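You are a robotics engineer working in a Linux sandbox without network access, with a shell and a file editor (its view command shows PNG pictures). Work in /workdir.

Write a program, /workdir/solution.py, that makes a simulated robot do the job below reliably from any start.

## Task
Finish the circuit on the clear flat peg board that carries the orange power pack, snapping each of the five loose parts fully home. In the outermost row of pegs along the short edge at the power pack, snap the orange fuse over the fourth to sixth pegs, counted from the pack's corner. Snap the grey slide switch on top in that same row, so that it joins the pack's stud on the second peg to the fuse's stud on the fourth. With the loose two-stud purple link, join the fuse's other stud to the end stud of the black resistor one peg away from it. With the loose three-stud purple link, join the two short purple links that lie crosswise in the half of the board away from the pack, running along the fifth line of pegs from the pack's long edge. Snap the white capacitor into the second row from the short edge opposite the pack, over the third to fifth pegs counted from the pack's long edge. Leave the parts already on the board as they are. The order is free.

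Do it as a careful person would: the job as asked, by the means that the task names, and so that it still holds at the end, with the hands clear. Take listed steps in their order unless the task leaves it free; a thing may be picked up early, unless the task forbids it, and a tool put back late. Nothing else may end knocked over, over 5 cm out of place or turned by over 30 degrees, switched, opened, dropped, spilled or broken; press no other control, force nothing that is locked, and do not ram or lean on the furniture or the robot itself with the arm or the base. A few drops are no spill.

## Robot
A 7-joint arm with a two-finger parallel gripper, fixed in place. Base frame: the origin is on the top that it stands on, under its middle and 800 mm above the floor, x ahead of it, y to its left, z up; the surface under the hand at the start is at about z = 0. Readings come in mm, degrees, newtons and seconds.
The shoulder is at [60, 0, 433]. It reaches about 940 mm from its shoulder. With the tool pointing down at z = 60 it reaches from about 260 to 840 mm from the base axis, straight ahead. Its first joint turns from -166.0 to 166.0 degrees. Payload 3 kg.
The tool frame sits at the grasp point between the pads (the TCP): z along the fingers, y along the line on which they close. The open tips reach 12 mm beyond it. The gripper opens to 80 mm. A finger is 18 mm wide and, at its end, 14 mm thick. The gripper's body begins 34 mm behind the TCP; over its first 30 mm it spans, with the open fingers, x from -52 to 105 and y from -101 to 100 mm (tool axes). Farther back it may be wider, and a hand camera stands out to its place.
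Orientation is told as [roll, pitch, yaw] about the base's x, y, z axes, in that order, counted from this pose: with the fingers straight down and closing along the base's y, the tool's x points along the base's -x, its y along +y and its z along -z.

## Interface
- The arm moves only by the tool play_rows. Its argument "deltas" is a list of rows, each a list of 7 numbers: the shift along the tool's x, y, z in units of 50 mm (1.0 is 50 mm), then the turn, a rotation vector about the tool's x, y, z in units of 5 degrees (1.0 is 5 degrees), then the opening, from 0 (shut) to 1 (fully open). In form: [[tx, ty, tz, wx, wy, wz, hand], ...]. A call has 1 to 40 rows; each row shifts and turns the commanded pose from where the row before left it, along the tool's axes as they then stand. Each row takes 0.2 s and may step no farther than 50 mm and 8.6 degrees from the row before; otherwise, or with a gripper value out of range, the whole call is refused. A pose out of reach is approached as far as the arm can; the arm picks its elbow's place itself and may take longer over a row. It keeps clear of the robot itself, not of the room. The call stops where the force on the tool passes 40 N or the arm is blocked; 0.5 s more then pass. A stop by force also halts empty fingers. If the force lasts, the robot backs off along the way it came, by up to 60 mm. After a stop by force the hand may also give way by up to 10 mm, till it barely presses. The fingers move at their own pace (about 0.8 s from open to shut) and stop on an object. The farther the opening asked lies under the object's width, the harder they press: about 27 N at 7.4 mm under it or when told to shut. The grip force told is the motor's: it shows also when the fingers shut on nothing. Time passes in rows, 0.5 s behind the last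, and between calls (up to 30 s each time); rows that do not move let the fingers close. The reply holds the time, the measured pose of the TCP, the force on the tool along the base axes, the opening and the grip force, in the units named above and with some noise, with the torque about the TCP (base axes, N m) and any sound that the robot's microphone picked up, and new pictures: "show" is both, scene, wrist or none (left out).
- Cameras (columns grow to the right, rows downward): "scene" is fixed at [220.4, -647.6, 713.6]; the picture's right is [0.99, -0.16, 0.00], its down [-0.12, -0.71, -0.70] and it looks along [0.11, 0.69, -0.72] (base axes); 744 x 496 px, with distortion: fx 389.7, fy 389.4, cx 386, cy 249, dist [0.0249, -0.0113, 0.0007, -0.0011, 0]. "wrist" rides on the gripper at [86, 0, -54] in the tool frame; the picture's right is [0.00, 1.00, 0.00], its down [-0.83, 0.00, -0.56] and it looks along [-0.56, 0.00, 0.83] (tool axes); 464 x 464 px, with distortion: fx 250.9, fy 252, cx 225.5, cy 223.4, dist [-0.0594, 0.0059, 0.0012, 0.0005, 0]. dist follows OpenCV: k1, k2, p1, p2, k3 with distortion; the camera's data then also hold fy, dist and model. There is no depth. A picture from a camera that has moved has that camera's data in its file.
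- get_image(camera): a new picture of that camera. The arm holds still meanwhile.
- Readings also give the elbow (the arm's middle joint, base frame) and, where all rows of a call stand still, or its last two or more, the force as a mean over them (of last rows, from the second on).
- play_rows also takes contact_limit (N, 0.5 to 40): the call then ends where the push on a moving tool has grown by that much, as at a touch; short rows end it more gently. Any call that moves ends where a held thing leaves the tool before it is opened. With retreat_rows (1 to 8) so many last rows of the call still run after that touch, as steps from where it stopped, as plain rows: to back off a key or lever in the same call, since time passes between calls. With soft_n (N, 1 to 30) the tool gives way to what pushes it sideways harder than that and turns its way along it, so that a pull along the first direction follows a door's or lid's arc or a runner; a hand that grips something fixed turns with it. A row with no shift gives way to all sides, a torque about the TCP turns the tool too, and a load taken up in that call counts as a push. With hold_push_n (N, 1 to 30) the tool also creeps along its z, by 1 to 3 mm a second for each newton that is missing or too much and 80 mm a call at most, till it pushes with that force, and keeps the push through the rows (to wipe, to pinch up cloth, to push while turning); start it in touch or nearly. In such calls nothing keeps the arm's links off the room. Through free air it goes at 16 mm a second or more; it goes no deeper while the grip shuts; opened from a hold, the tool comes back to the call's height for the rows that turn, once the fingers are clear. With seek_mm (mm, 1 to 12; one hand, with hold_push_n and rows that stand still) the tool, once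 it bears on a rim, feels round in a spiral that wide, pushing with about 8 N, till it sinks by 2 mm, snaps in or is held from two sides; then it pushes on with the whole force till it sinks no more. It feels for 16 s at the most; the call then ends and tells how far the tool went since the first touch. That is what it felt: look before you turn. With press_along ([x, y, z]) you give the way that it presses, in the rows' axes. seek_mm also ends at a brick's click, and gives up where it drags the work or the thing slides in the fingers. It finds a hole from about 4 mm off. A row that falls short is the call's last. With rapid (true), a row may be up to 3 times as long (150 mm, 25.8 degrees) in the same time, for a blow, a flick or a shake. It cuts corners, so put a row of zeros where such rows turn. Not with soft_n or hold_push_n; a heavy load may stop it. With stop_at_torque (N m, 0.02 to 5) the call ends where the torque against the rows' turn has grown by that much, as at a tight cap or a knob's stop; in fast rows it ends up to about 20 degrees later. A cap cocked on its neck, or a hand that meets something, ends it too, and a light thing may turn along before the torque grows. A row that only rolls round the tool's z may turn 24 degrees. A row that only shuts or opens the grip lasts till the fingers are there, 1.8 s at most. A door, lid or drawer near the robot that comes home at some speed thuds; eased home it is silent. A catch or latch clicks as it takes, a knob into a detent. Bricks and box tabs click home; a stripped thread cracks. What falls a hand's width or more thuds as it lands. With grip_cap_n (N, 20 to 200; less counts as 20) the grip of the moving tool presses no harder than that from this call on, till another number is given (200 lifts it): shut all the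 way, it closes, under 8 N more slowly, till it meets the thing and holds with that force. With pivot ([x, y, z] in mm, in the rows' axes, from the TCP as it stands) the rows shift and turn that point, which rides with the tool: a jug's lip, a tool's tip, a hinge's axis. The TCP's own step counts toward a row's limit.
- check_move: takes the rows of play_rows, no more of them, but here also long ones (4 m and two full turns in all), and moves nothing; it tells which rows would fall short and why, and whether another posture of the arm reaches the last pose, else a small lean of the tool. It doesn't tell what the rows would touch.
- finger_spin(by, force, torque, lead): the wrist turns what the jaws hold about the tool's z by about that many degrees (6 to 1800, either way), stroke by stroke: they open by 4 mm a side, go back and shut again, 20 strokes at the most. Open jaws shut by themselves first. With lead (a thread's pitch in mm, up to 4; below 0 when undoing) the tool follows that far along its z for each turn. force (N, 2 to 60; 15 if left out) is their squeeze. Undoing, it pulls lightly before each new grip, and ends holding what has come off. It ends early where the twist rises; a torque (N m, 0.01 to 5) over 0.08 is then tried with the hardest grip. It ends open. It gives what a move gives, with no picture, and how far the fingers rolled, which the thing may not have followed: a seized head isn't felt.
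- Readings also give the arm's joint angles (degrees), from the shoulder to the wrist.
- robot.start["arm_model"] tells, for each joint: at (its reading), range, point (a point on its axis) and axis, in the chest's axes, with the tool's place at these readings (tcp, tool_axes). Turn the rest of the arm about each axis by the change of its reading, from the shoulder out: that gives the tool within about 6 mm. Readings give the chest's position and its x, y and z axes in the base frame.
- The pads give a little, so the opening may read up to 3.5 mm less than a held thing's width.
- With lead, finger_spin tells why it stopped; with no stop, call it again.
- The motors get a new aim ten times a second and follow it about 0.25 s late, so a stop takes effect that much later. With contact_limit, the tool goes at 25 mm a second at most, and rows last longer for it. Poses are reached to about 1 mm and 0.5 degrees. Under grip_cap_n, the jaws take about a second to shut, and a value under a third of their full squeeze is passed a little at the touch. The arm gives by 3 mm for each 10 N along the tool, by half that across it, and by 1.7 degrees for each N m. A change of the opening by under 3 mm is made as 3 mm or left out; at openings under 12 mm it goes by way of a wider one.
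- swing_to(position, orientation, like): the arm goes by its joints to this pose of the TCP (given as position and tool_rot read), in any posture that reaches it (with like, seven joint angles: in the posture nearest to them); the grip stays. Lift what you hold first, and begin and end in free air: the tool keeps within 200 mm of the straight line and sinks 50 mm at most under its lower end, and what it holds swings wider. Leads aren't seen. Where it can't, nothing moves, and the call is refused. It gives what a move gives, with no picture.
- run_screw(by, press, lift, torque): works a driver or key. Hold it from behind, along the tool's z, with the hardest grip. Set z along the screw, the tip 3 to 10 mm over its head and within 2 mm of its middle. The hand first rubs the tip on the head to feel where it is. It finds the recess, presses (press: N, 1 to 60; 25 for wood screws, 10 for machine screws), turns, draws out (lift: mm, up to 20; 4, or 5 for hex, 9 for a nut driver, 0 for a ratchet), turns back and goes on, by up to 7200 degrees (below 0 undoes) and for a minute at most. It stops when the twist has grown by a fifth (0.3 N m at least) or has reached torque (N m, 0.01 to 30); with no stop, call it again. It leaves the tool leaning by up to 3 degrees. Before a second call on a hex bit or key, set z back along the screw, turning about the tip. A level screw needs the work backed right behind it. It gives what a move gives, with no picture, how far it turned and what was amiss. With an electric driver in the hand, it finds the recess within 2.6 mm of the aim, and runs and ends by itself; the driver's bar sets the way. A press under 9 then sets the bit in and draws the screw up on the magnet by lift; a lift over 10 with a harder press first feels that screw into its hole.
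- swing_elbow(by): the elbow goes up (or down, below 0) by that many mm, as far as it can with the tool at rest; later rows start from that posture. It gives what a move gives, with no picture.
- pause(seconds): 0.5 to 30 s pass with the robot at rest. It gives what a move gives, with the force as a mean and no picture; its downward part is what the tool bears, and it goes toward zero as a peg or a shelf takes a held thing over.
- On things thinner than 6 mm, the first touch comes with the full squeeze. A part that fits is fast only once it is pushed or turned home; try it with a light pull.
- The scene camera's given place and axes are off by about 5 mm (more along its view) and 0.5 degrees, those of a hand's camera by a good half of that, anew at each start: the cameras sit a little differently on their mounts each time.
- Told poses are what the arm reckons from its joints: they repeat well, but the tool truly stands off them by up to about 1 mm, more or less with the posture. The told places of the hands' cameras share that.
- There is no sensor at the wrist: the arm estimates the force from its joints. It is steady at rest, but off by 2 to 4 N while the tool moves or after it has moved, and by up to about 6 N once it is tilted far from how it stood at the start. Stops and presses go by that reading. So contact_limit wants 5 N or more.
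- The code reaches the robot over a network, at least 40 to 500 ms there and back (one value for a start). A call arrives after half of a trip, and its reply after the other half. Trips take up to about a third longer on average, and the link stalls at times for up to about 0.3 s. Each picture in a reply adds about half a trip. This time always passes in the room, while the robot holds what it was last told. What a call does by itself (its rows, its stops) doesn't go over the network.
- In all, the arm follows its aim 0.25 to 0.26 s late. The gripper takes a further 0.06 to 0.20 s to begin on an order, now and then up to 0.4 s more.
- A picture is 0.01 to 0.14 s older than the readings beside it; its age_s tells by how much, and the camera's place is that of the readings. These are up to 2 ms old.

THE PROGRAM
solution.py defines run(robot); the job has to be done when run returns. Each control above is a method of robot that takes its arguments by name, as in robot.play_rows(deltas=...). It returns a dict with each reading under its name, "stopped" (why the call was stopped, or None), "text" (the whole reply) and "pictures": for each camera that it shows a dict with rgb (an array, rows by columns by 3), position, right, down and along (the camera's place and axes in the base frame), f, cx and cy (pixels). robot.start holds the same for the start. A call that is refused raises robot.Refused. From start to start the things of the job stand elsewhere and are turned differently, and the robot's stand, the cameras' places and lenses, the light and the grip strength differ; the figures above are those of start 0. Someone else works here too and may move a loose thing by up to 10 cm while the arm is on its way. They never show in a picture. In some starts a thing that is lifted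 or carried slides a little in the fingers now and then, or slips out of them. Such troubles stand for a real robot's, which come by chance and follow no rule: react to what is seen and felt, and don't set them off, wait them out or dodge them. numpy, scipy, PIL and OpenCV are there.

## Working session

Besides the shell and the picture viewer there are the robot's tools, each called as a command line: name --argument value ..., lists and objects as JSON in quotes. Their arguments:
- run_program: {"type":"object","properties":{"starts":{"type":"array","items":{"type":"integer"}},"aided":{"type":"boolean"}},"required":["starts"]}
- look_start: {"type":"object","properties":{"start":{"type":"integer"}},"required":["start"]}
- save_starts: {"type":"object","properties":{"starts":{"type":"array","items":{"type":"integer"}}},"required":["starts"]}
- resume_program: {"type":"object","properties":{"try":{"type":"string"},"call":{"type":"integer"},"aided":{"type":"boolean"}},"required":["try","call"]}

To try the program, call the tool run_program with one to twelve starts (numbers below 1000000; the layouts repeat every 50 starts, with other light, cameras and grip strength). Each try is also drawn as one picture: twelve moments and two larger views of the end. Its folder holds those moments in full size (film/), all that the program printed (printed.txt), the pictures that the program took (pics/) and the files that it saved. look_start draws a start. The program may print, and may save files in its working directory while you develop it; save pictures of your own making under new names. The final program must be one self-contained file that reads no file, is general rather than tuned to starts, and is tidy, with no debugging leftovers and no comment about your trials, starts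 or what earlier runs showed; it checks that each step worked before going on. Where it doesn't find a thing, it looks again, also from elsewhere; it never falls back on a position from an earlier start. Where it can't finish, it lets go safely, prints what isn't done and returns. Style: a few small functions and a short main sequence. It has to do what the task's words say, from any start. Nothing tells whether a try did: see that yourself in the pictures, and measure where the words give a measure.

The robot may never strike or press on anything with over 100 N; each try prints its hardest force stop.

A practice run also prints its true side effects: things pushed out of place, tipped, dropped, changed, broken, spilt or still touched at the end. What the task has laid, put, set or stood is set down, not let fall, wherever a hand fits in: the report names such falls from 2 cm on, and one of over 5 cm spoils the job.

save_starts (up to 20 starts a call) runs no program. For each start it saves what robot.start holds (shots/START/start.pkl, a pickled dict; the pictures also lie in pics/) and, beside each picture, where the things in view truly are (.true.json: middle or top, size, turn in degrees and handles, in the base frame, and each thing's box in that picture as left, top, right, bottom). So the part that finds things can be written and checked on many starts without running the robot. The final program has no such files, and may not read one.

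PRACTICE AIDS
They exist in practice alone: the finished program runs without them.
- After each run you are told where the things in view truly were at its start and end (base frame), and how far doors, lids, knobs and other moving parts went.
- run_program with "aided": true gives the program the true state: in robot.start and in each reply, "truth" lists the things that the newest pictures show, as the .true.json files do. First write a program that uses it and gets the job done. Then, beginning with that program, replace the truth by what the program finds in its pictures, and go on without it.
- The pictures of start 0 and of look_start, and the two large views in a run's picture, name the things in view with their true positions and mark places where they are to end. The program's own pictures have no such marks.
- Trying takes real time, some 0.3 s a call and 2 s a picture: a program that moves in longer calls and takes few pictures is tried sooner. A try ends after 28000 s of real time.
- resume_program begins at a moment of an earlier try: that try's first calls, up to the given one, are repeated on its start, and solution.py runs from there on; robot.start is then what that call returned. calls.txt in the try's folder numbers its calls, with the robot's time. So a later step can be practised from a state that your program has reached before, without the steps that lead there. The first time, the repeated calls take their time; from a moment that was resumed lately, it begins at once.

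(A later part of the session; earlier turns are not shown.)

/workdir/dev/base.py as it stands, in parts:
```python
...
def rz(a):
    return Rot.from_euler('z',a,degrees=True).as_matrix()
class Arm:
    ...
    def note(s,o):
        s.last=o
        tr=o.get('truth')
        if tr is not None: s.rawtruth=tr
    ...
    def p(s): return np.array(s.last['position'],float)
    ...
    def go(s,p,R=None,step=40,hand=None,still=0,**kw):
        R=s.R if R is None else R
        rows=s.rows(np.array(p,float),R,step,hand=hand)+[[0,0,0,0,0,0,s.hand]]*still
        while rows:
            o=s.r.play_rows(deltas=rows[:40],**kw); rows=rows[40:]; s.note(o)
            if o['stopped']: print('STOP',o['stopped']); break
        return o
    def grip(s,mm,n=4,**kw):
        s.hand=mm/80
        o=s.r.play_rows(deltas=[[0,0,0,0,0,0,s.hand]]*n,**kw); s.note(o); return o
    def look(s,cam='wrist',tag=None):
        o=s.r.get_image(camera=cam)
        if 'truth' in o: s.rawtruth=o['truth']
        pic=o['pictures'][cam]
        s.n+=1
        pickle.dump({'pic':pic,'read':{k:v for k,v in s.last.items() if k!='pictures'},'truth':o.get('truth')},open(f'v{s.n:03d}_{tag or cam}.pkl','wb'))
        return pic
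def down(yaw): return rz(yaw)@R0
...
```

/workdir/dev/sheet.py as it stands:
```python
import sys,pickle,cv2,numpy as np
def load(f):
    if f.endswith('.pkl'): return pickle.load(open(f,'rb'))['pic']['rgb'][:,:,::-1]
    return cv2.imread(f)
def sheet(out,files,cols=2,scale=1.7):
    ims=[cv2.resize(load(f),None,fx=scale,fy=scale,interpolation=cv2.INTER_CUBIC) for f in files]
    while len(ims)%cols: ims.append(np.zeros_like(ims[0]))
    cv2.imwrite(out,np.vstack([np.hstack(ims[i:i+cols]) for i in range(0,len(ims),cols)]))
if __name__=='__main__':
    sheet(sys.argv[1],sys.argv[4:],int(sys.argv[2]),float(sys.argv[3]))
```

View /workdir/tmp/a.png

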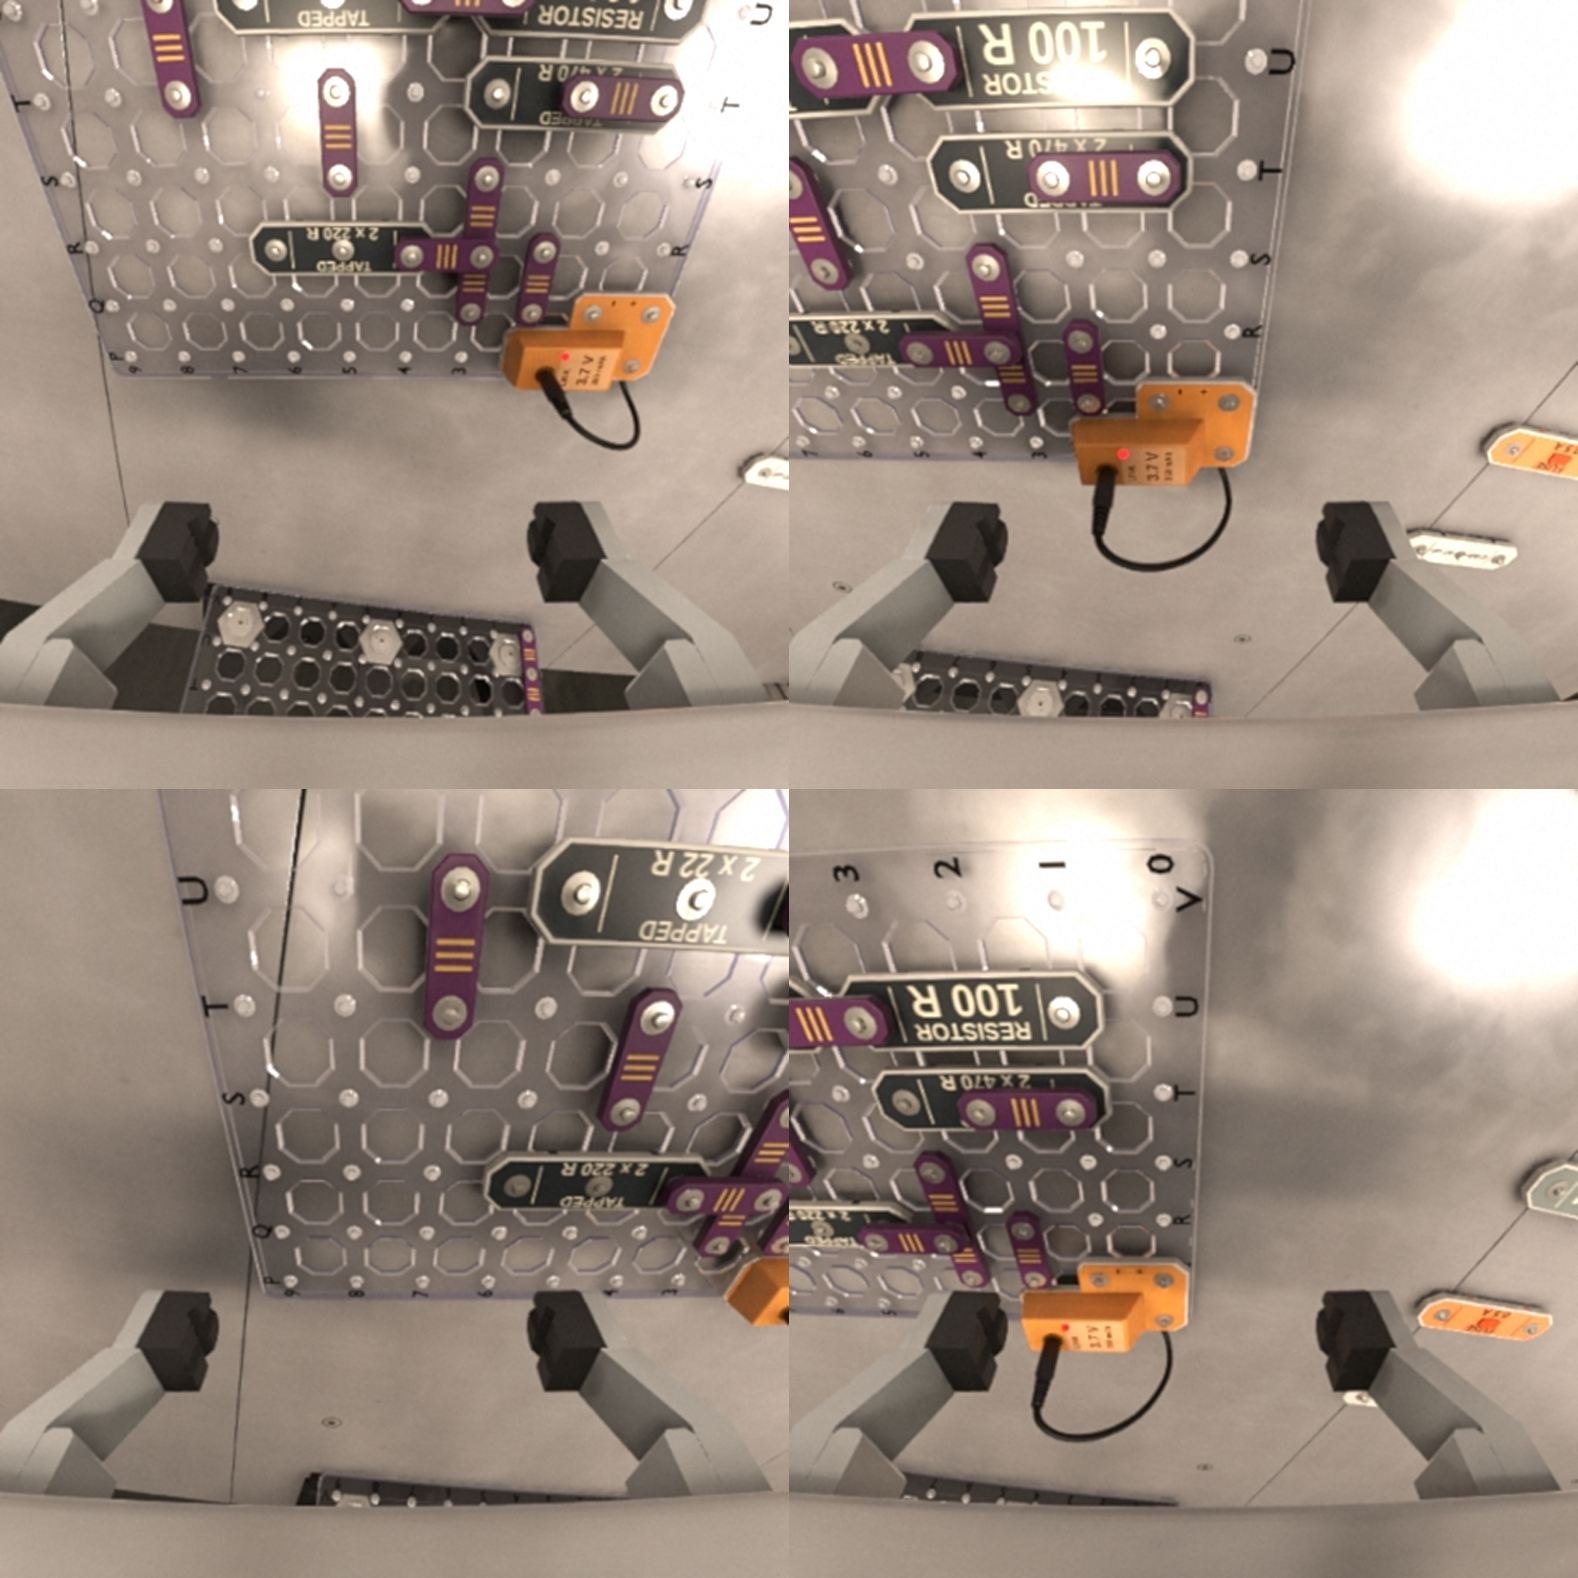

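View /workdir/tmp/b.png

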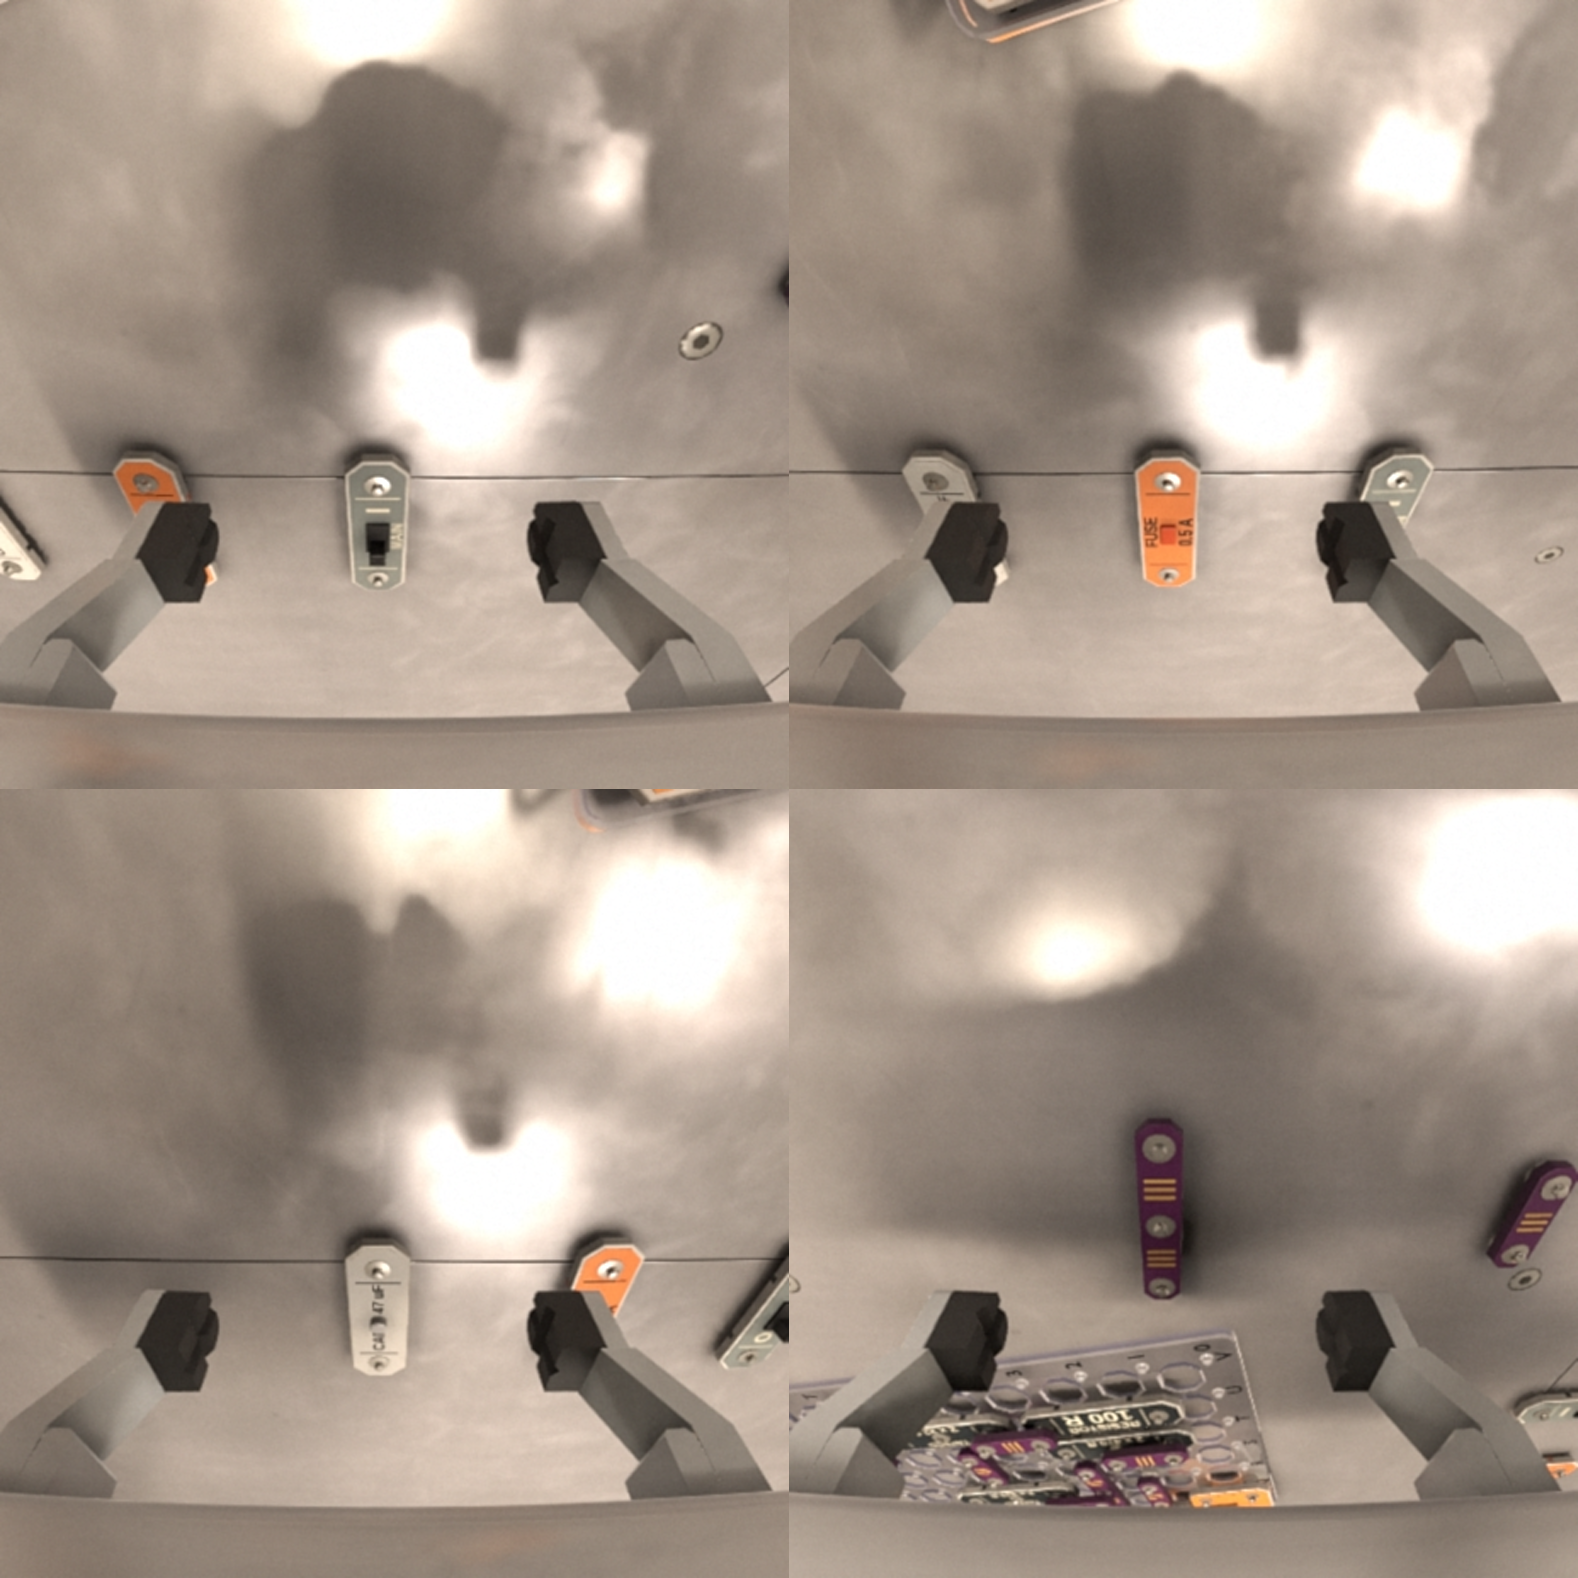

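```bash
cd /workdir; cat >> dev/base.py <<'E'
def say(tag,o):
    extra=[l for l in o['text'].split('\n') if not l.split(':')[0] in ('t','position','tool_rot','force','moment','gripper_width','grip_force','joint angles','elbow','chest position','chest axes') and not l.startswith('joints allow') and not l.startswith('truth')]
    print(tag,o['t'],o['position'],o['tool_rot'],'F',o['force'],'M',o['moment'],'w',o['gripper_width'],o['grip_force'],o['stopped'],[e[:200] for e in extra])
def tr(a,*names):
    for x in a.rawtruth:
        if any(n in x['name'] for n in names): print('   T',x['name'],x.get('centre'),x.get('yaw'),x.get('tilt'),x.get('foot_top_z'))
E
cat dev/base.py > solution.py; cat >> solution.py <<'E'
def run(robot):
    a=Arm(robot)
    c=np.array([457,-135,0.]); Rb=rz(-166)
    def B(x,y,z): return c+Rb@np.array([x,y,z])
    say('over',a.go([560,80,40],down(90),hand=0,still=3)); a.look(tag='shut')
    say('low',a.go([560,80,20],down(90),still=2))
    say('touch',a.go([560,80,0],down(90),step=1,contact_limit=6))
    z0=a.p[2]
    say('up',a.go([560,80,50],down(90),hand=0.6))
    say('over',a.go([560,170,50],down(90),still=2)); a.look(tag='over'); tr(a,'capac')
    say('low',a.go([560,170,25],down(90),still=2)); a.look(tag='low')
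    say('low',a.go([560,170,z0+2],down(90),step=5,still=2)); a.look(tag='low')
    say('grip',a.grip(0,6)); a.look(tag='grip'); tr(a,'capac')
    zg=a.p[2]
    say('up',a.go([560,170,80],down(90),still=2)); a.look(tag='held'); tr(a,'capac')
    say('over',a.go(B(0,98,80),down(14),still=2)); a.look(tag='over'); tr(a,'capac','board')
    say('low',a.go(B(0,98,zg+15),down(14),still=2)); a.look(tag='low'); tr(a,'capac','board')
    say('low',a.go(B(0,98,zg+10),down(14),still=2)); 
    for i in range(14):
        o=robot.play_rows(deltas=[[0,0,1/50,0,0,0,0]]+[[0,0,0,0,0,0,0]]*2); a.note(o); say('step',o)
        if o['stopped'] or abs(o['force'][2])>30: break
    a.look(tag='pressed'); tr(a,'capac','board')
    say('open',a.grip(40,4))
    say('up',a.go(B(0,98,60),down(14),still=2)); a.look(tag='done'); tr(a,'capac','board')
    say('over',a.go(B(-56,98,40),down(14),hand=0,still=3))
    say('touch',a.go(B(-56,98,10),down(14),step=1,contact_limit=8))
    o=robot.play_rows(deltas=[[5/50,0,0,0,0,0,0]]*6+[[0]*7]*2,hold_push_n=15); a.note(o); say('drag',o)
    say('up',a.go(a.p+[0,0,80],down(14),still=2)); a.look(tag='dragged'); tr(a,'capac','board')
E
```

```text
(no output)
```

run_program --starts '[0]' --aided true

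```text
start 0: the program ran to its end; ended at 64 s after 43 calls; force stops 0; side effects: none; picture: runs/004_start0/film.png
truly, at the start (base frame, mm): circuit board middle [457.0, -135.0, 4.0], turned -166.0 degrees; short link middle [478.0, -101.0, 17.0], turned -166.0 degrees; short link middle [447.0, -152.0, 10.0], turned -166.0 degrees; tapped resistor middle [488.0, -142.0, 10.0], turned -166.0 degrees; short link middle [396.0, -121.0, 17.0], turned -166.0 degrees; short link middle [433.0, -213.0, 10.0], turned -166.0 degrees; tapped resistor middle [406.0, -162.0, 10.0], turned -166.0 degrees; jack plug middle [517.0, -41.0, 35.0], turned -166.0 degrees; lower medium link middle [474.0, -88.0, 10.0], turned -166.0 degrees; short link middle [410.0, -60.0, 17.0], turned -166.0 degrees; lead middle [524.0, -7.0, 43.0]; tapped resistor middle [413.0, -74.0, 10.0], turned -166.0 degrees; short link middle [481.0, -57.0, 10.0], turned -166.0 degrees; resistor module middle [386.0, -80.0, 10.0], turned -166.0 degrees; power pack middle [501.0, -23.0, 16.0], turned -166.0 degrees; upper medium link middle [270.0, -50.0, 5.0], turned -90.0 degrees
truly, at the end (base frame, mm): circuit board middle [439.0, -139.0, 4.0], turned -169.0 degrees; capacitor module middle [458.0, -235.0, 12.0], turned -169.0 degrees; tapped resistor middle [469.0, -147.0, 10.0], turned -169.0 degrees; short link middle [411.0, -215.0, 10.0], turned -169.0 degrees; short link middle [428.0, -155.0, 10.0], turned -169.0 degrees; short link middle [462.0, -106.0, 17.0], turned -169.0 degrees; tapped resistor middle [387.0, -163.0, 10.0], turned -169.0 degrees; lower medium link middle [459.0, -92.0, 10.0], turned -169.0 degrees; short link middle [379.0, -122.0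, 17.0], turned -169.0 degrees; jack plug middle [504.0, -48.0, 35.0], turned -169.0 degrees; short link middle [467.0, -62.0, 10.0], turned -169.0 degrees; tapped resistor middle [399.0, -75.0, 10.0], turned -169.0 degrees; power pack middle [489.0, -29.0, 16.0], turned -169.0 degrees; short link middle [396.0, -62.0, 17.0], turned -169.0 degrees; resistor module middle [371.0, -81.0, 10.0], turned -169.0 degrees; upper medium link middle [270.0, -50.0, 5.0], turned -90.0 degrees
truly, parts that move: main switch slides from 0 (shut) to 6 (open) mm: 0 at the start, 0 to 0 on the way, 0 at the end
0.7, 20.4] [-0.1, 0.2, 13.7] F [-3.6, -2.6, 10.6] M [0.52, 0.1, 0.25] w 21.2 26.7 None ['mean force: [-3.76, -2.68, 10.54]']
step 41.6 [481.0, -230.9, 20.3] [-0.1, 0.2, 13.7] F [-4.4, -0.5, 13.5] M [0.49, 0.08, 0.21] w 21.2 27.3 None ['mean force: [-4.41, -0.36, 13.32]']
step 43.0 [480.9, -230.5, 18.8] [-0.2, 0.2, 13.7] F [-5.0, -0.5, 14.3] M [0.4, 0.18, 0.1] w 21.2 26.6 None ['mean force: [-4.69, -0.84, 13.84]']
step 44.3 [480.9, -230.6, 18.8] [-0.2, 0.2, 13.7] F [-5.5, -0.1, 16.9] M [0.42, 0.18, 0.15] w 21.2 27.0 None ['mean force: [-5.32, 0.07, 16.75]']
step 45.7 [481.0, -230.6, 18.8] [-0.2, 0.1, 13.7] F [-6.0, 0.6, 19.3] M [0.47, 0.0, 0.11] w 21.2 26.9 None ['mean force: [-6.2, 0.54, 19.44]']
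step 47.1 [481.1, -230.6, 18.8] [-0.2, 0.1, 13.8] F [-6.8, 1.0, 22.0] M [0.45, 0.02, 0.17] w 21.2 26.7 None ['mean force: [-7.06, 1.01, 22.22]']
   T circuit board [459.0, -136.0, 4.0] -166.0 0 [0.0, 7.0]
   T capacitor module [482.0, -231.0, 10.0] -166.0 0 [4.0, 16.0]
open 49.7 [481.2, -230.5, 18.8] [-0.2, 0.2, 13.7] F [0.3, -1.3, 1.4] M [0.2, 0.03, 0.14] w 40.3 0.1 None ['mean force: [-0.02, -1.52, 2.63]']
up 51.2 [480.6, -230.4, 51.6] [0.3, 0.0, 13.7] F [0.0, -1.9, 0.3] M [0.28, 0.12, 0.2] w 40.3 0.1 None ['mean force: [-0.13, -1.59, 0.19]']
   T circuit board [458.0, -135.0, 4.0] -166.0 0 [0.0, 7.0]
   T capacitor module [482.0, -230.0, 12.0] -166.0 0 [6.0, 17.0]
over 53.4 [534.8, -215.7, 40.2] [-0.2, -0.1, 14.3] F [-1.0, -0.6, 0.9] M [0.18, -0.05, 0.03] w 0.0 19.5 None ['mean force: [-0.88, -0.34, 0.73]']
STOP stopped in row 26: the force on the tool changed by as much as was asked; the commanded pose now lies on the row's line, as far along as the tool got
touch 59.4 [534.5, -215.7, 18.8] [-0.2, -0.1, 14.3] F [-0.9, -0.7, 1.4] M [0.01, 0.05, 0.26] w 0.0 19.1 stopped in row 26: the force on the tool changed by as much as was asked; the commanded pose now lies on the row's line, as far along as the tool got ["stopped in row 26: the force on the tool changed by as much as was asked; the commanded pose now lies on the row's line, as far along as the tool got"]
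drag 61.7 [510.5, -224.1, 18.5] [-0.1, -0.8, 13.9] F [6.3, 0.2, 14.1] M [0.32, 0.18, 0.0] w 0.0 19.7 None ['mean force: [6.21, 0.35, 15.05]']
up 63.3 [507.0, -223.1, 91.5] [-0.1, 0.5, 13.9] F [-0.7, -1.4, -0.5] M [0.42, 0.01, 0.12] w 0.0 19.1 None ['mean force: [-0.7, -1.31, -0.1]']
   T circuit board [439.0, -139.0, 4.0] -169.0 0 [0.0, 7.0]
   T capacitor module [458.0, -235.0, 12.0] -169.0 0 [6.0, 17.0]
```

```bash
cd /workdir; R=runs/004_start0; cut -c1-200 $R/printed.txt | head -42; ls $R/*.pkl; python3 dev/sheet.py tmp/a.png 3 1.15 $R/v00{1,3,4,5,6,7,8,9}*.pkl $R/v010*.pkl
```

```text
over 3.7 [559.9, 80.3, 40.5] [0.0, 0.2, 90.0] F [-0.8, -1.2, -0.7] M [0.14, 0.09, 0.21] w 0.0 19.6 None ['mean force: [-0.49, -0.93, -0.54]']
low 5.4 [559.6, 79.9, 19.9] [-0.1, -0.4, 89.9] F [-0.3, -0.4, 0.6] M [0.03, 0.06, 0.09] w 0.0 19.9 None ['mean force: [-0.28, -0.35, 0.53]']
STOP stopped in row 11: the force on the tool changed by as much as was asked; the commanded pose now lies on the row's line, as far along as the tool got
touch 8.4 [560.8, 80.3, 11.8] [-0.1, -0.3, 89.9] F [-1.0, -0.6, 1.4] M [0.16, 0.01, -0.01] w 0.0 19.6 stopped in row 11: the force on the tool changed by as much as was asked; the commanded pose now l
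up 9.9 [559.2, 79.8, 49.8] [0.1, 0.1, 90.3] F [0.3, -1.7, -0.8] M [0.23, 0.18, 0.03] w 47.5 0.0 None []
over 11.6 [559.6, 170.2, 50.3] [0.2, 0.2, 89.7] F [0.5, -1.3, -0.8] M [0.22, 0.11, 0.29] w 47.5 0.0 None ['mean force: [0.41, -0.62, -0.93]']
   T capacitor module [560.0, 170.0, 6.0] -90.0 0 [0.0, 11.0]
low 13.4 [560.8, 170.6, 24.0] [-0.1, -0.2, 90.2] F [-0.2, -1.0, 0.9] M [0.2, 0.04, 0.08] w 47.5 0.1 None ['mean force: [-0.15, -0.9, 0.55]']
low 15.6 [559.8, 169.5, 14.6] [0.0, 0.3, 90.2] F [-0.2, -1.2, 0.9] M [0.31, -0.01, -0.1] w 47.5 0.1 None ['mean force: [0.02, -1.0, 0.72]']
grip 18.3 [559.9, 169.4, 14.7] [0.0, 0.3, 90.2] F [0.1, -1.1, 0.9] M [0.31, 0.04, -0.09] w 21.2 27.0 None ['mean force: [-0.01, -1.08, 0.85]']
   T capacitor module [561.0, 170.0, 6.0] -90.0 0 [0.0, 11.0]
up 20.3 [560.0, 170.0, 80.0] [-0.1, -0.2, 89.7] F [-0.6, -0.6, -1.2] M [0.37, 0.11, 0.26] w 21.2 26.8 None ['mean force: [-0.65, -0.47, -0.79]']
   T capacitor module [561.0, 171.0, 71.0] -90.0 1 [65.0, 77.0]
over 24.1 [481.6, -230.6, 80.1] [-0.2, 0.1, 14.2] F [-0.1, -0.1, -0.4] M [0.17, -0.11, 0.19] w 21.2 26.8 None ['mean force: [0.09, -0.49, -0.55]']
   T circuit board [457.0, -135.0, 4.0] -166.0 0 [0.0, 7.0]
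   T capacitor module [483.0, -231.0, 71.0] -166.0 1 [65.0, 77.0]
low 26.0 [480.7, -229.4, 29.8] [0.2, -0.1, 14.3] F [0.0, -1.1, 0.1] M [0.12, 0.27, 0.17] w 21.2 26.6 None ['mean force: [-0.21, -1.0, 0.02]']
   T circuit board [457.0, -135.0, 4.0] -166.0 0 [0.0, 7.0]
   T capacitor module [482.0, -229.0, 21.0] -166.0 0 [15.0, 27.0]
low 27.9 [480.5, -230.4, 24.5] [-0.2, 0.2, 13.7] F [-1.9, -2.0, 0.8] M [0.16, -0.13, 0.09] w 21.2 27.9 None ['mean force: [-1.46, -1.93, 0.84]']
step 29.2 [480.7, -230.7, 23.3] [-0.2, 0.2, 13.7] F [-1.4, -1.8, 0.6] M [0.21, -0.16, 0.19] w 21.2 26.4 None ['mean force: [-1.39, -1.83, 0.63]']
step 30.6 [480.5, -230.6, 22.5] [-0.2, 0.2, 13.7] F [-0.8, -1.6, 0.1] M [0.17, -0.05, 0.26] w 21.2 27.2 None ['mean force: [-0.88, -1.73, 0.32]']
step 32.0 [480.5, -230.5, 22.5] [-0.2, 0.2, 13.7] F [-0.7, -1.8, 0.0] M [0.19, -0.05, 0.27] w 21.2 26.8 None ['mean force: [-0.64, -1.67, 0.21]']
step 33.4 [480.6, -230.5, 20.8] [-0.2, 0.2, 13.7] F [-0.3, -1.7, -0.2] M [0.31, 0.03, 0.25] w 21.2 26.7 None ['mean force: [-0.5, -1.93, -0.17]']
step 34.7 [480.7, -230.6, 20.6] [-0.1, 0.2, 13.7] F [-0.8, -2.0, 2.1] M [0.42, 0.03, 0.23] w 21.2 26.8 None ['mean force: [-0.96, -2.03, 1.94]']
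step 36.1 [480.8, -230.6, 20.4] [0.0, 0.2, 13.7] F [-1.6, -1.7, 5.6] M [0.52, 0.09, 0.2] w 21.2 26.9 None ['mean force: [-1.71, -1.65, 5.45]']
step 37.5 [480.8, -230.7, 20.3] [0.0, 0.2, 13.7] F [-2.6, -1.1, 8.1] M [0.5, 0.09, 0.22] w 21.2 27.8 None ['mean force: [-2.52, -1.21, 7.92]']
step 38.9 [480.9, -230.8, 20.3] [0.0, 0.2, 13.7] F [-2.6, -1.4, 8.1] M [0.51, 0.06, 0.23] w 21.2 26.8 None ['mean force: [-2.43, -1.33, 8.09]']
step 40.2 [480.9, -230.7, 20.4] [-0.1, 0.2, 13.7] F [-3.6, -2.6, 10.6] M [0.52, 0.1, 0.25] w 21.2 26.7 None ['mean force: [-3.76, -2.68, 10.54]']
step 41.6 [481.0, -230.9, 20.3] [-0.1, 0.2, 13.7] F [-4.4, -0.5, 13.5] M [0.49, 0.08, 0.21] w 21.2 27.3 None ['mean force: [-4.41, -0.36, 13.32]']
step 43.0 [480.9, -230.5, 18.8] [-0.2, 0.2, 13.7] F [-5.0, -0.5, 14.3] M [0.4, 0.18, 0.1] w 21.2 26.6 None ['mean force: [-4.69, -0.84, 13.84]']
step 44.3 [480.9, -230.6, 18.8] [-0.2, 0.2, 13.7] F [-5.5, -0.1, 16.9] M [0.42, 0.18, 0.15] w 21.2 27.0 None ['mean force: [-5.32, 0.07, 16.75]']
step 45.7 [481.0, -230.6, 18.8] [-0.2, 0.1, 13.7] F [-6.0, 0.6, 19.3] M [0.47, 0.0, 0.11] w 21.2 26.9 None ['mean force: [-6.2, 0.54, 19.44]']
step 47.1 [481.1, -230.6, 18.8] [-0.2, 0.1, 13.8] F [-6.8, 1.0, 22.0] M [0.45, 0.02, 0.17] w 21.2 26.7 None ['mean force: [-7.06, 1.01, 22.22]']
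   T circuit board [459.0, -136.0, 4.0] -166.0 0 [0.0, 7.0]
   T capacitor module [482.0, -231.0, 10.0] -166.0 0 [4.0, 16.0]
open 49.7 [481.2, -230.5, 18.8] [-0.2, 0.2, 13.7] F [0.3, -1.3, 1.4] M [0.2, 0.03, 0.14] w 40.3 0.1 None ['mean force: [-0.02, -1.52, 2.63]']
up 51.2 [480.6, -230.4, 51.6] [0.3, 0.0, 13.7] F [0.0, -1.9, 0.3] M [0.28, 0.12, 0.2] w 40.3 0.1 None ['mean force: [-0.13, -1.59, 0.19]']
   T circuit board [458.0, -135.0, 4.0] -166.0 0 [0.0, 7.0]
   T capacitor module [482.0, -230.0, 12.0] -166.0 0 [6.0, 17.0]
over 53.4 [534.8, -215.7, 40.2] [-0.2, -0.1, 14.3] F [-1.0, -0.6, 0.9] M [0.18, -0.05, 0.03] w 0.0 19.5 None ['mean force: [-0.88, -0.34, 0.73]']
STOP stopped in row 26: the force on the tool changed by as much as was asked; the commanded pose now lies on the row's line, as far along as the tool got
runs/004_start0/v001_shut.pkl
runs/004_start0/v002_over.pkl
runs/004_start0/v003_low.pkl
runs/004_start0/v004_low.pkl
runs/004_start0/v005_grip.pkl
runs/004_start0/v006_held.pkl
runs/004_start0/v007_over.pkl
runs/004_start0/v008_low.pkl
runs/004_start0/v009_pressed.pkl
runs/004_start0/v010_done.pkl
runs/004_start0/v011_dragged.pkl
```

View /workdir/tmp/a.png

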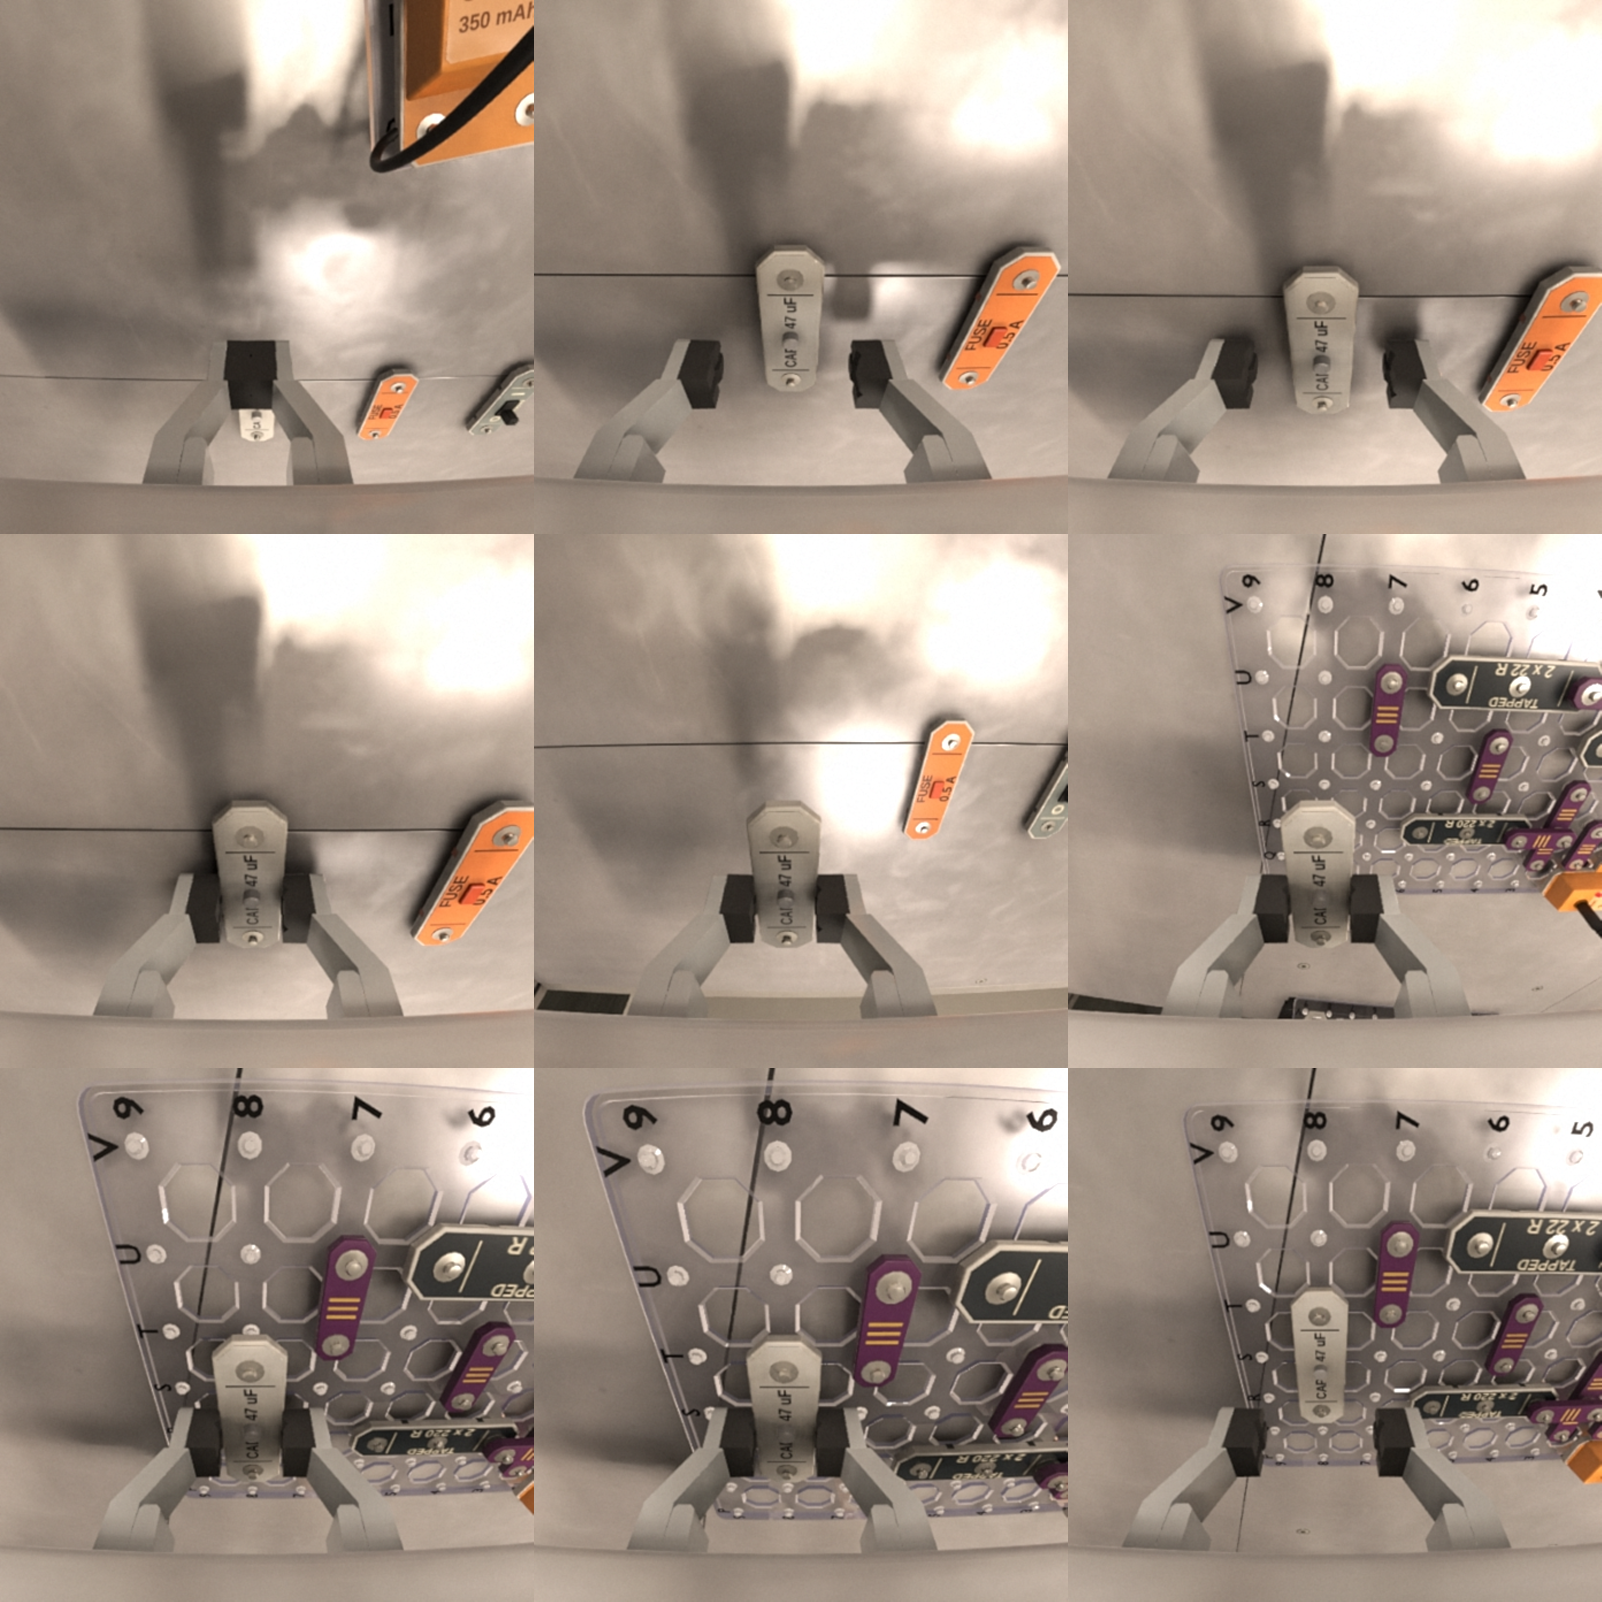

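```bash
cd /workdir; tail -12 runs/004_start0/calls.txt
cat dev/base.py > solution.py; cat >> solution.py <<'E'
def run(robot):
    a=Arm(robot)
    c=np.array([458,-135,0.]); Rb=rz(-166)
    def B(x,y,z): return c+Rb@np.array([x,y,z])
    say('over',a.go(B(0,98,40),down(14),hand=0,still=4))
    say('touch',a.go(B(0,98,10),down(14),step=1,contact_limit=6))
    for i in range(14):
        o=robot.play_rows(deltas=[[0,0,1/50,0,0,0,0]]+[[0,0,0,0,0,0,0]]*2); a.note(o); say('step',o)
        if o['stopped'] or abs(o['force'][2])>33: break
    a.look(tag='pressed'); tr(a,'capac','board')
    say('up',a.go(B(0,98,70),down(14),still=2)); a.look(tag='done'); tr(a,'capac','board')
E
```

```text
32 44.3 s play_rows
33 45.7 s play_rows
34 47.1 s play_rows
35 47.3 s get_image
36 49.7 s play_rows
37 51.2 s play_rows
38 51.5 s get_image
39 53.4 s play_rows
40 59.4 s play_rows
41 61.7 s play_rows
42 63.3 s play_rows
43 63.5 s get_image
```

resume_program --try "runs/004_start0" --call 38 --aided true

```text
start 0: the program ran to its end; ended at 79 s after 19 calls; force stops 0; side effects: none; picture: runs/005_start0/film.png
truly, at the start (base frame, mm): circuit board middle [457.0, -135.0, 4.0], turned -166.0 degrees; short link middle [478.0, -101.0, 17.0], turned -166.0 degrees; short link middle [447.0, -152.0, 10.0], turned -166.0 degrees; tapped resistor middle [488.0, -142.0, 10.0], turned -166.0 degrees; short link middle [396.0, -121.0, 17.0], turned -166.0 degrees; short link middle [433.0, -213.0, 10.0], turned -166.0 degrees; tapped resistor middle [406.0, -162.0, 10.0], turned -166.0 degrees; jack plug middle [517.0, -41.0, 35.0], turned -166.0 degrees; lower medium link middle [474.0, -88.0, 10.0], turned -166.0 degrees; short link middle [410.0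, -60.0, 17.0], turned -166.0 degrees; lead middle [524.0, -7.0, 43.0]; tapped resistor middle [413.0, -74.0, 10.0], turned -166.0 degrees; short link middle [481.0, -57.0, 10.0], turned -166.0 degrees; resistor module middle [386.0, -80.0, 10.0], turned -166.0 degrees; power pack middle [501.0, -23.0, 16.0], turned -166.0 degrees; upper medium link middle [270.0, -50.0, 5.0], turned -90.0 degrees
truly, at the end (base frame, mm): circuit board middle [459.0, -135.0, 4.0], turned -166.0 degrees; capacitor module middle [482.0, -231.0, 10.0], turned -166.0 degrees; short link middle [434.0, -213.0, 10.0], turned -166.0 degrees; short link middle [448.0, -152.0, 10.0], turned -166.0 degrees; tapped resistor middle [489.0, -142.0, 10.0], turned -166.0 degrees; tapped resistor middle [408.0, -162.0, 10.0], turned -166.0 degrees; short link middle [479.0, -102.0, 17.0], turned -166.0 degrees; short link middle [397.0, -122.0, 17.0], turned -166.0 degrees; lower medium link middle [476.0, -88.0, 10.0], turned -166.0 degrees; tapped resistor middle [415.0, -74.0, 10.0], turned -166.0 degrees; short link middle [483.0, -57.0, 10.0], turned -166.0 degrees; resistor module middle [387.0, -81.0, 10.0], turned -166.0 degrees; short link middle [411.0, -61.0, 17.0], turned -166.0 degrees; jack plug middle [518.0, -41.0, 35.0], turned -166.0 degrees; power pack middle [502.0, -23.0, 16.0], turned -166.0 degrees; upper medium link middle [270.0, -50.0, 5.0], turned -90.0 degrees
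s asked; the commanded pose now lies on the row's line, as far along as the tool got"]
step 58.6 [481.5, -229.9, 28.7] [-0.2, 0.1, 14.3] F [-0.2, -0.4, 3.1] M [0.08, -0.03, 0.15] w 0.0 19.8 None ['mean force: [-0.17, -0.36, 2.97]']
step 59.9 [481.7, -230.0, 28.6] [-0.2, 0.1, 14.3] F [-1.4, 0.1, 5.7] M [0.04, 0.01, 0.15] w 0.0 19.2 None ['mean force: [-1.54, 0.07, 5.82]']
step 61.3 [482.0, -230.2, 28.5] [-0.2, 0.1, 14.3] F [-2.0, 0.2, 8.4] M [0.08, 0.02, 0.17] w 0.0 19.9 None ['mean force: [-2.23, 0.41, 8.44]']
step 62.7 [482.0, -230.4, 28.5] [0.0, -0.2, 14.2] F [-0.9, 0.2, 10.7] M [0.09, 0.06, 0.13] w 0.0 20.0 None ['mean force: [-0.91, 1.03, 10.7]']
step 64.1 [482.1, -230.4, 28.4] [0.0, -0.3, 14.2] F [-1.5, 0.3, 12.9] M [0.11, 0.05, 0.12] w 0.0 19.8 None ['mean force: [-1.54, 0.33, 13.06]']
step 65.4 [482.3, -230.3, 28.4] [0.0, -0.3, 14.2] F [-2.2, 0.9, 15.6] M [0.09, 0.1, 0.1] w 0.0 19.3 None ['mean force: [-2.42, 0.82, 15.62]']
step 66.8 [482.6, -230.3, 28.0] [0.0, -0.3, 14.2] F [-2.6, 1.0, 16.8] M [0.09, 0.1, 0.1] w 0.0 19.5 None ['mean force: [-2.75, 0.95, 16.96]']
step 68.2 [482.2, -229.9, 27.5] [0.1, -0.2, 14.2] F [-4.3, 2.0, 17.6] M [0.17, 0.15, 0.13] w 0.0 19.3 None ['mean force: [-4.21, 2.09, 17.83]', 'heard: snap']
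step 69.5 [482.4, -230.1, 27.2] [0.1, -0.2, 14.2] F [-3.9, 3.7, 21.1] M [0.19, 0.18, 0.14] w 0.0 19.8 None ['mean force: [-4.06, 3.81, 21.3]']
step 70.9 [482.5, -230.2, 27.2] [0.1, -0.2, 14.3] F [-4.9, 4.3, 24.1] M [0.2, 0.17, 0.11] w 0.0 19.7 None ['mean force: [-4.73, 4.23, 23.52]']
step 72.2 [482.6, -230.3, 27.2] [0.1, -0.3, 14.3] F [-4.8, 4.1, 23.9] M [0.18, 0.19, 0.14] w 0.0 19.0 None ['mean force: [-4.74, 4.18, 23.93]']
step 73.6 [482.7, -230.4, 27.2] [0.1, -0.2, 14.3] F [-5.8, 4.6, 26.7] M [0.2, 0.18, 0.14] w 0.0 18.9 None ['mean force: [-5.79, 4.79, 26.71]']
step 75.0 [482.8, -230.5, 27.1] [0.1, -0.2, 14.3] F [-6.7, 5.3, 29.4] M [0.2, 0.21, 0.11] w 0.0 19.5 None ['mean force: [-6.65, 5.26, 29.36]']
step 76.3 [482.9, -230.5, 27.1] [0.0, -0.2, 14.2] F [-7.7, 3.6, 31.8] M [0.18, 0.23, 0.15] w 0.0 19.1 None ['mean force: [-7.74, 3.73, 31.79]']
   T circuit board [459.0, -136.0, 4.0] -166.0 0 [0.0, 7.0]
   T capacitor module [483.0, -231.0, 10.0] -166.0 0 [5.0, 16.0]
up 78.3 [480.5, -229.2, 57.2] [-0.2, 0.2, 13.7] F [-0.7, -0.5, -0.7] M [0.09, 0.03, 0.37] w 0.0 20.4 None ['mean force: [-0.64, -0.67, -0.55]']
   T circuit board [459.0, -135.0, 4.0] -166.0 0 [0.0, 7.0]
   T capacitor module [482.0, -231.0, 10.0] -166.0 0 [5.0, 16.0]
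```

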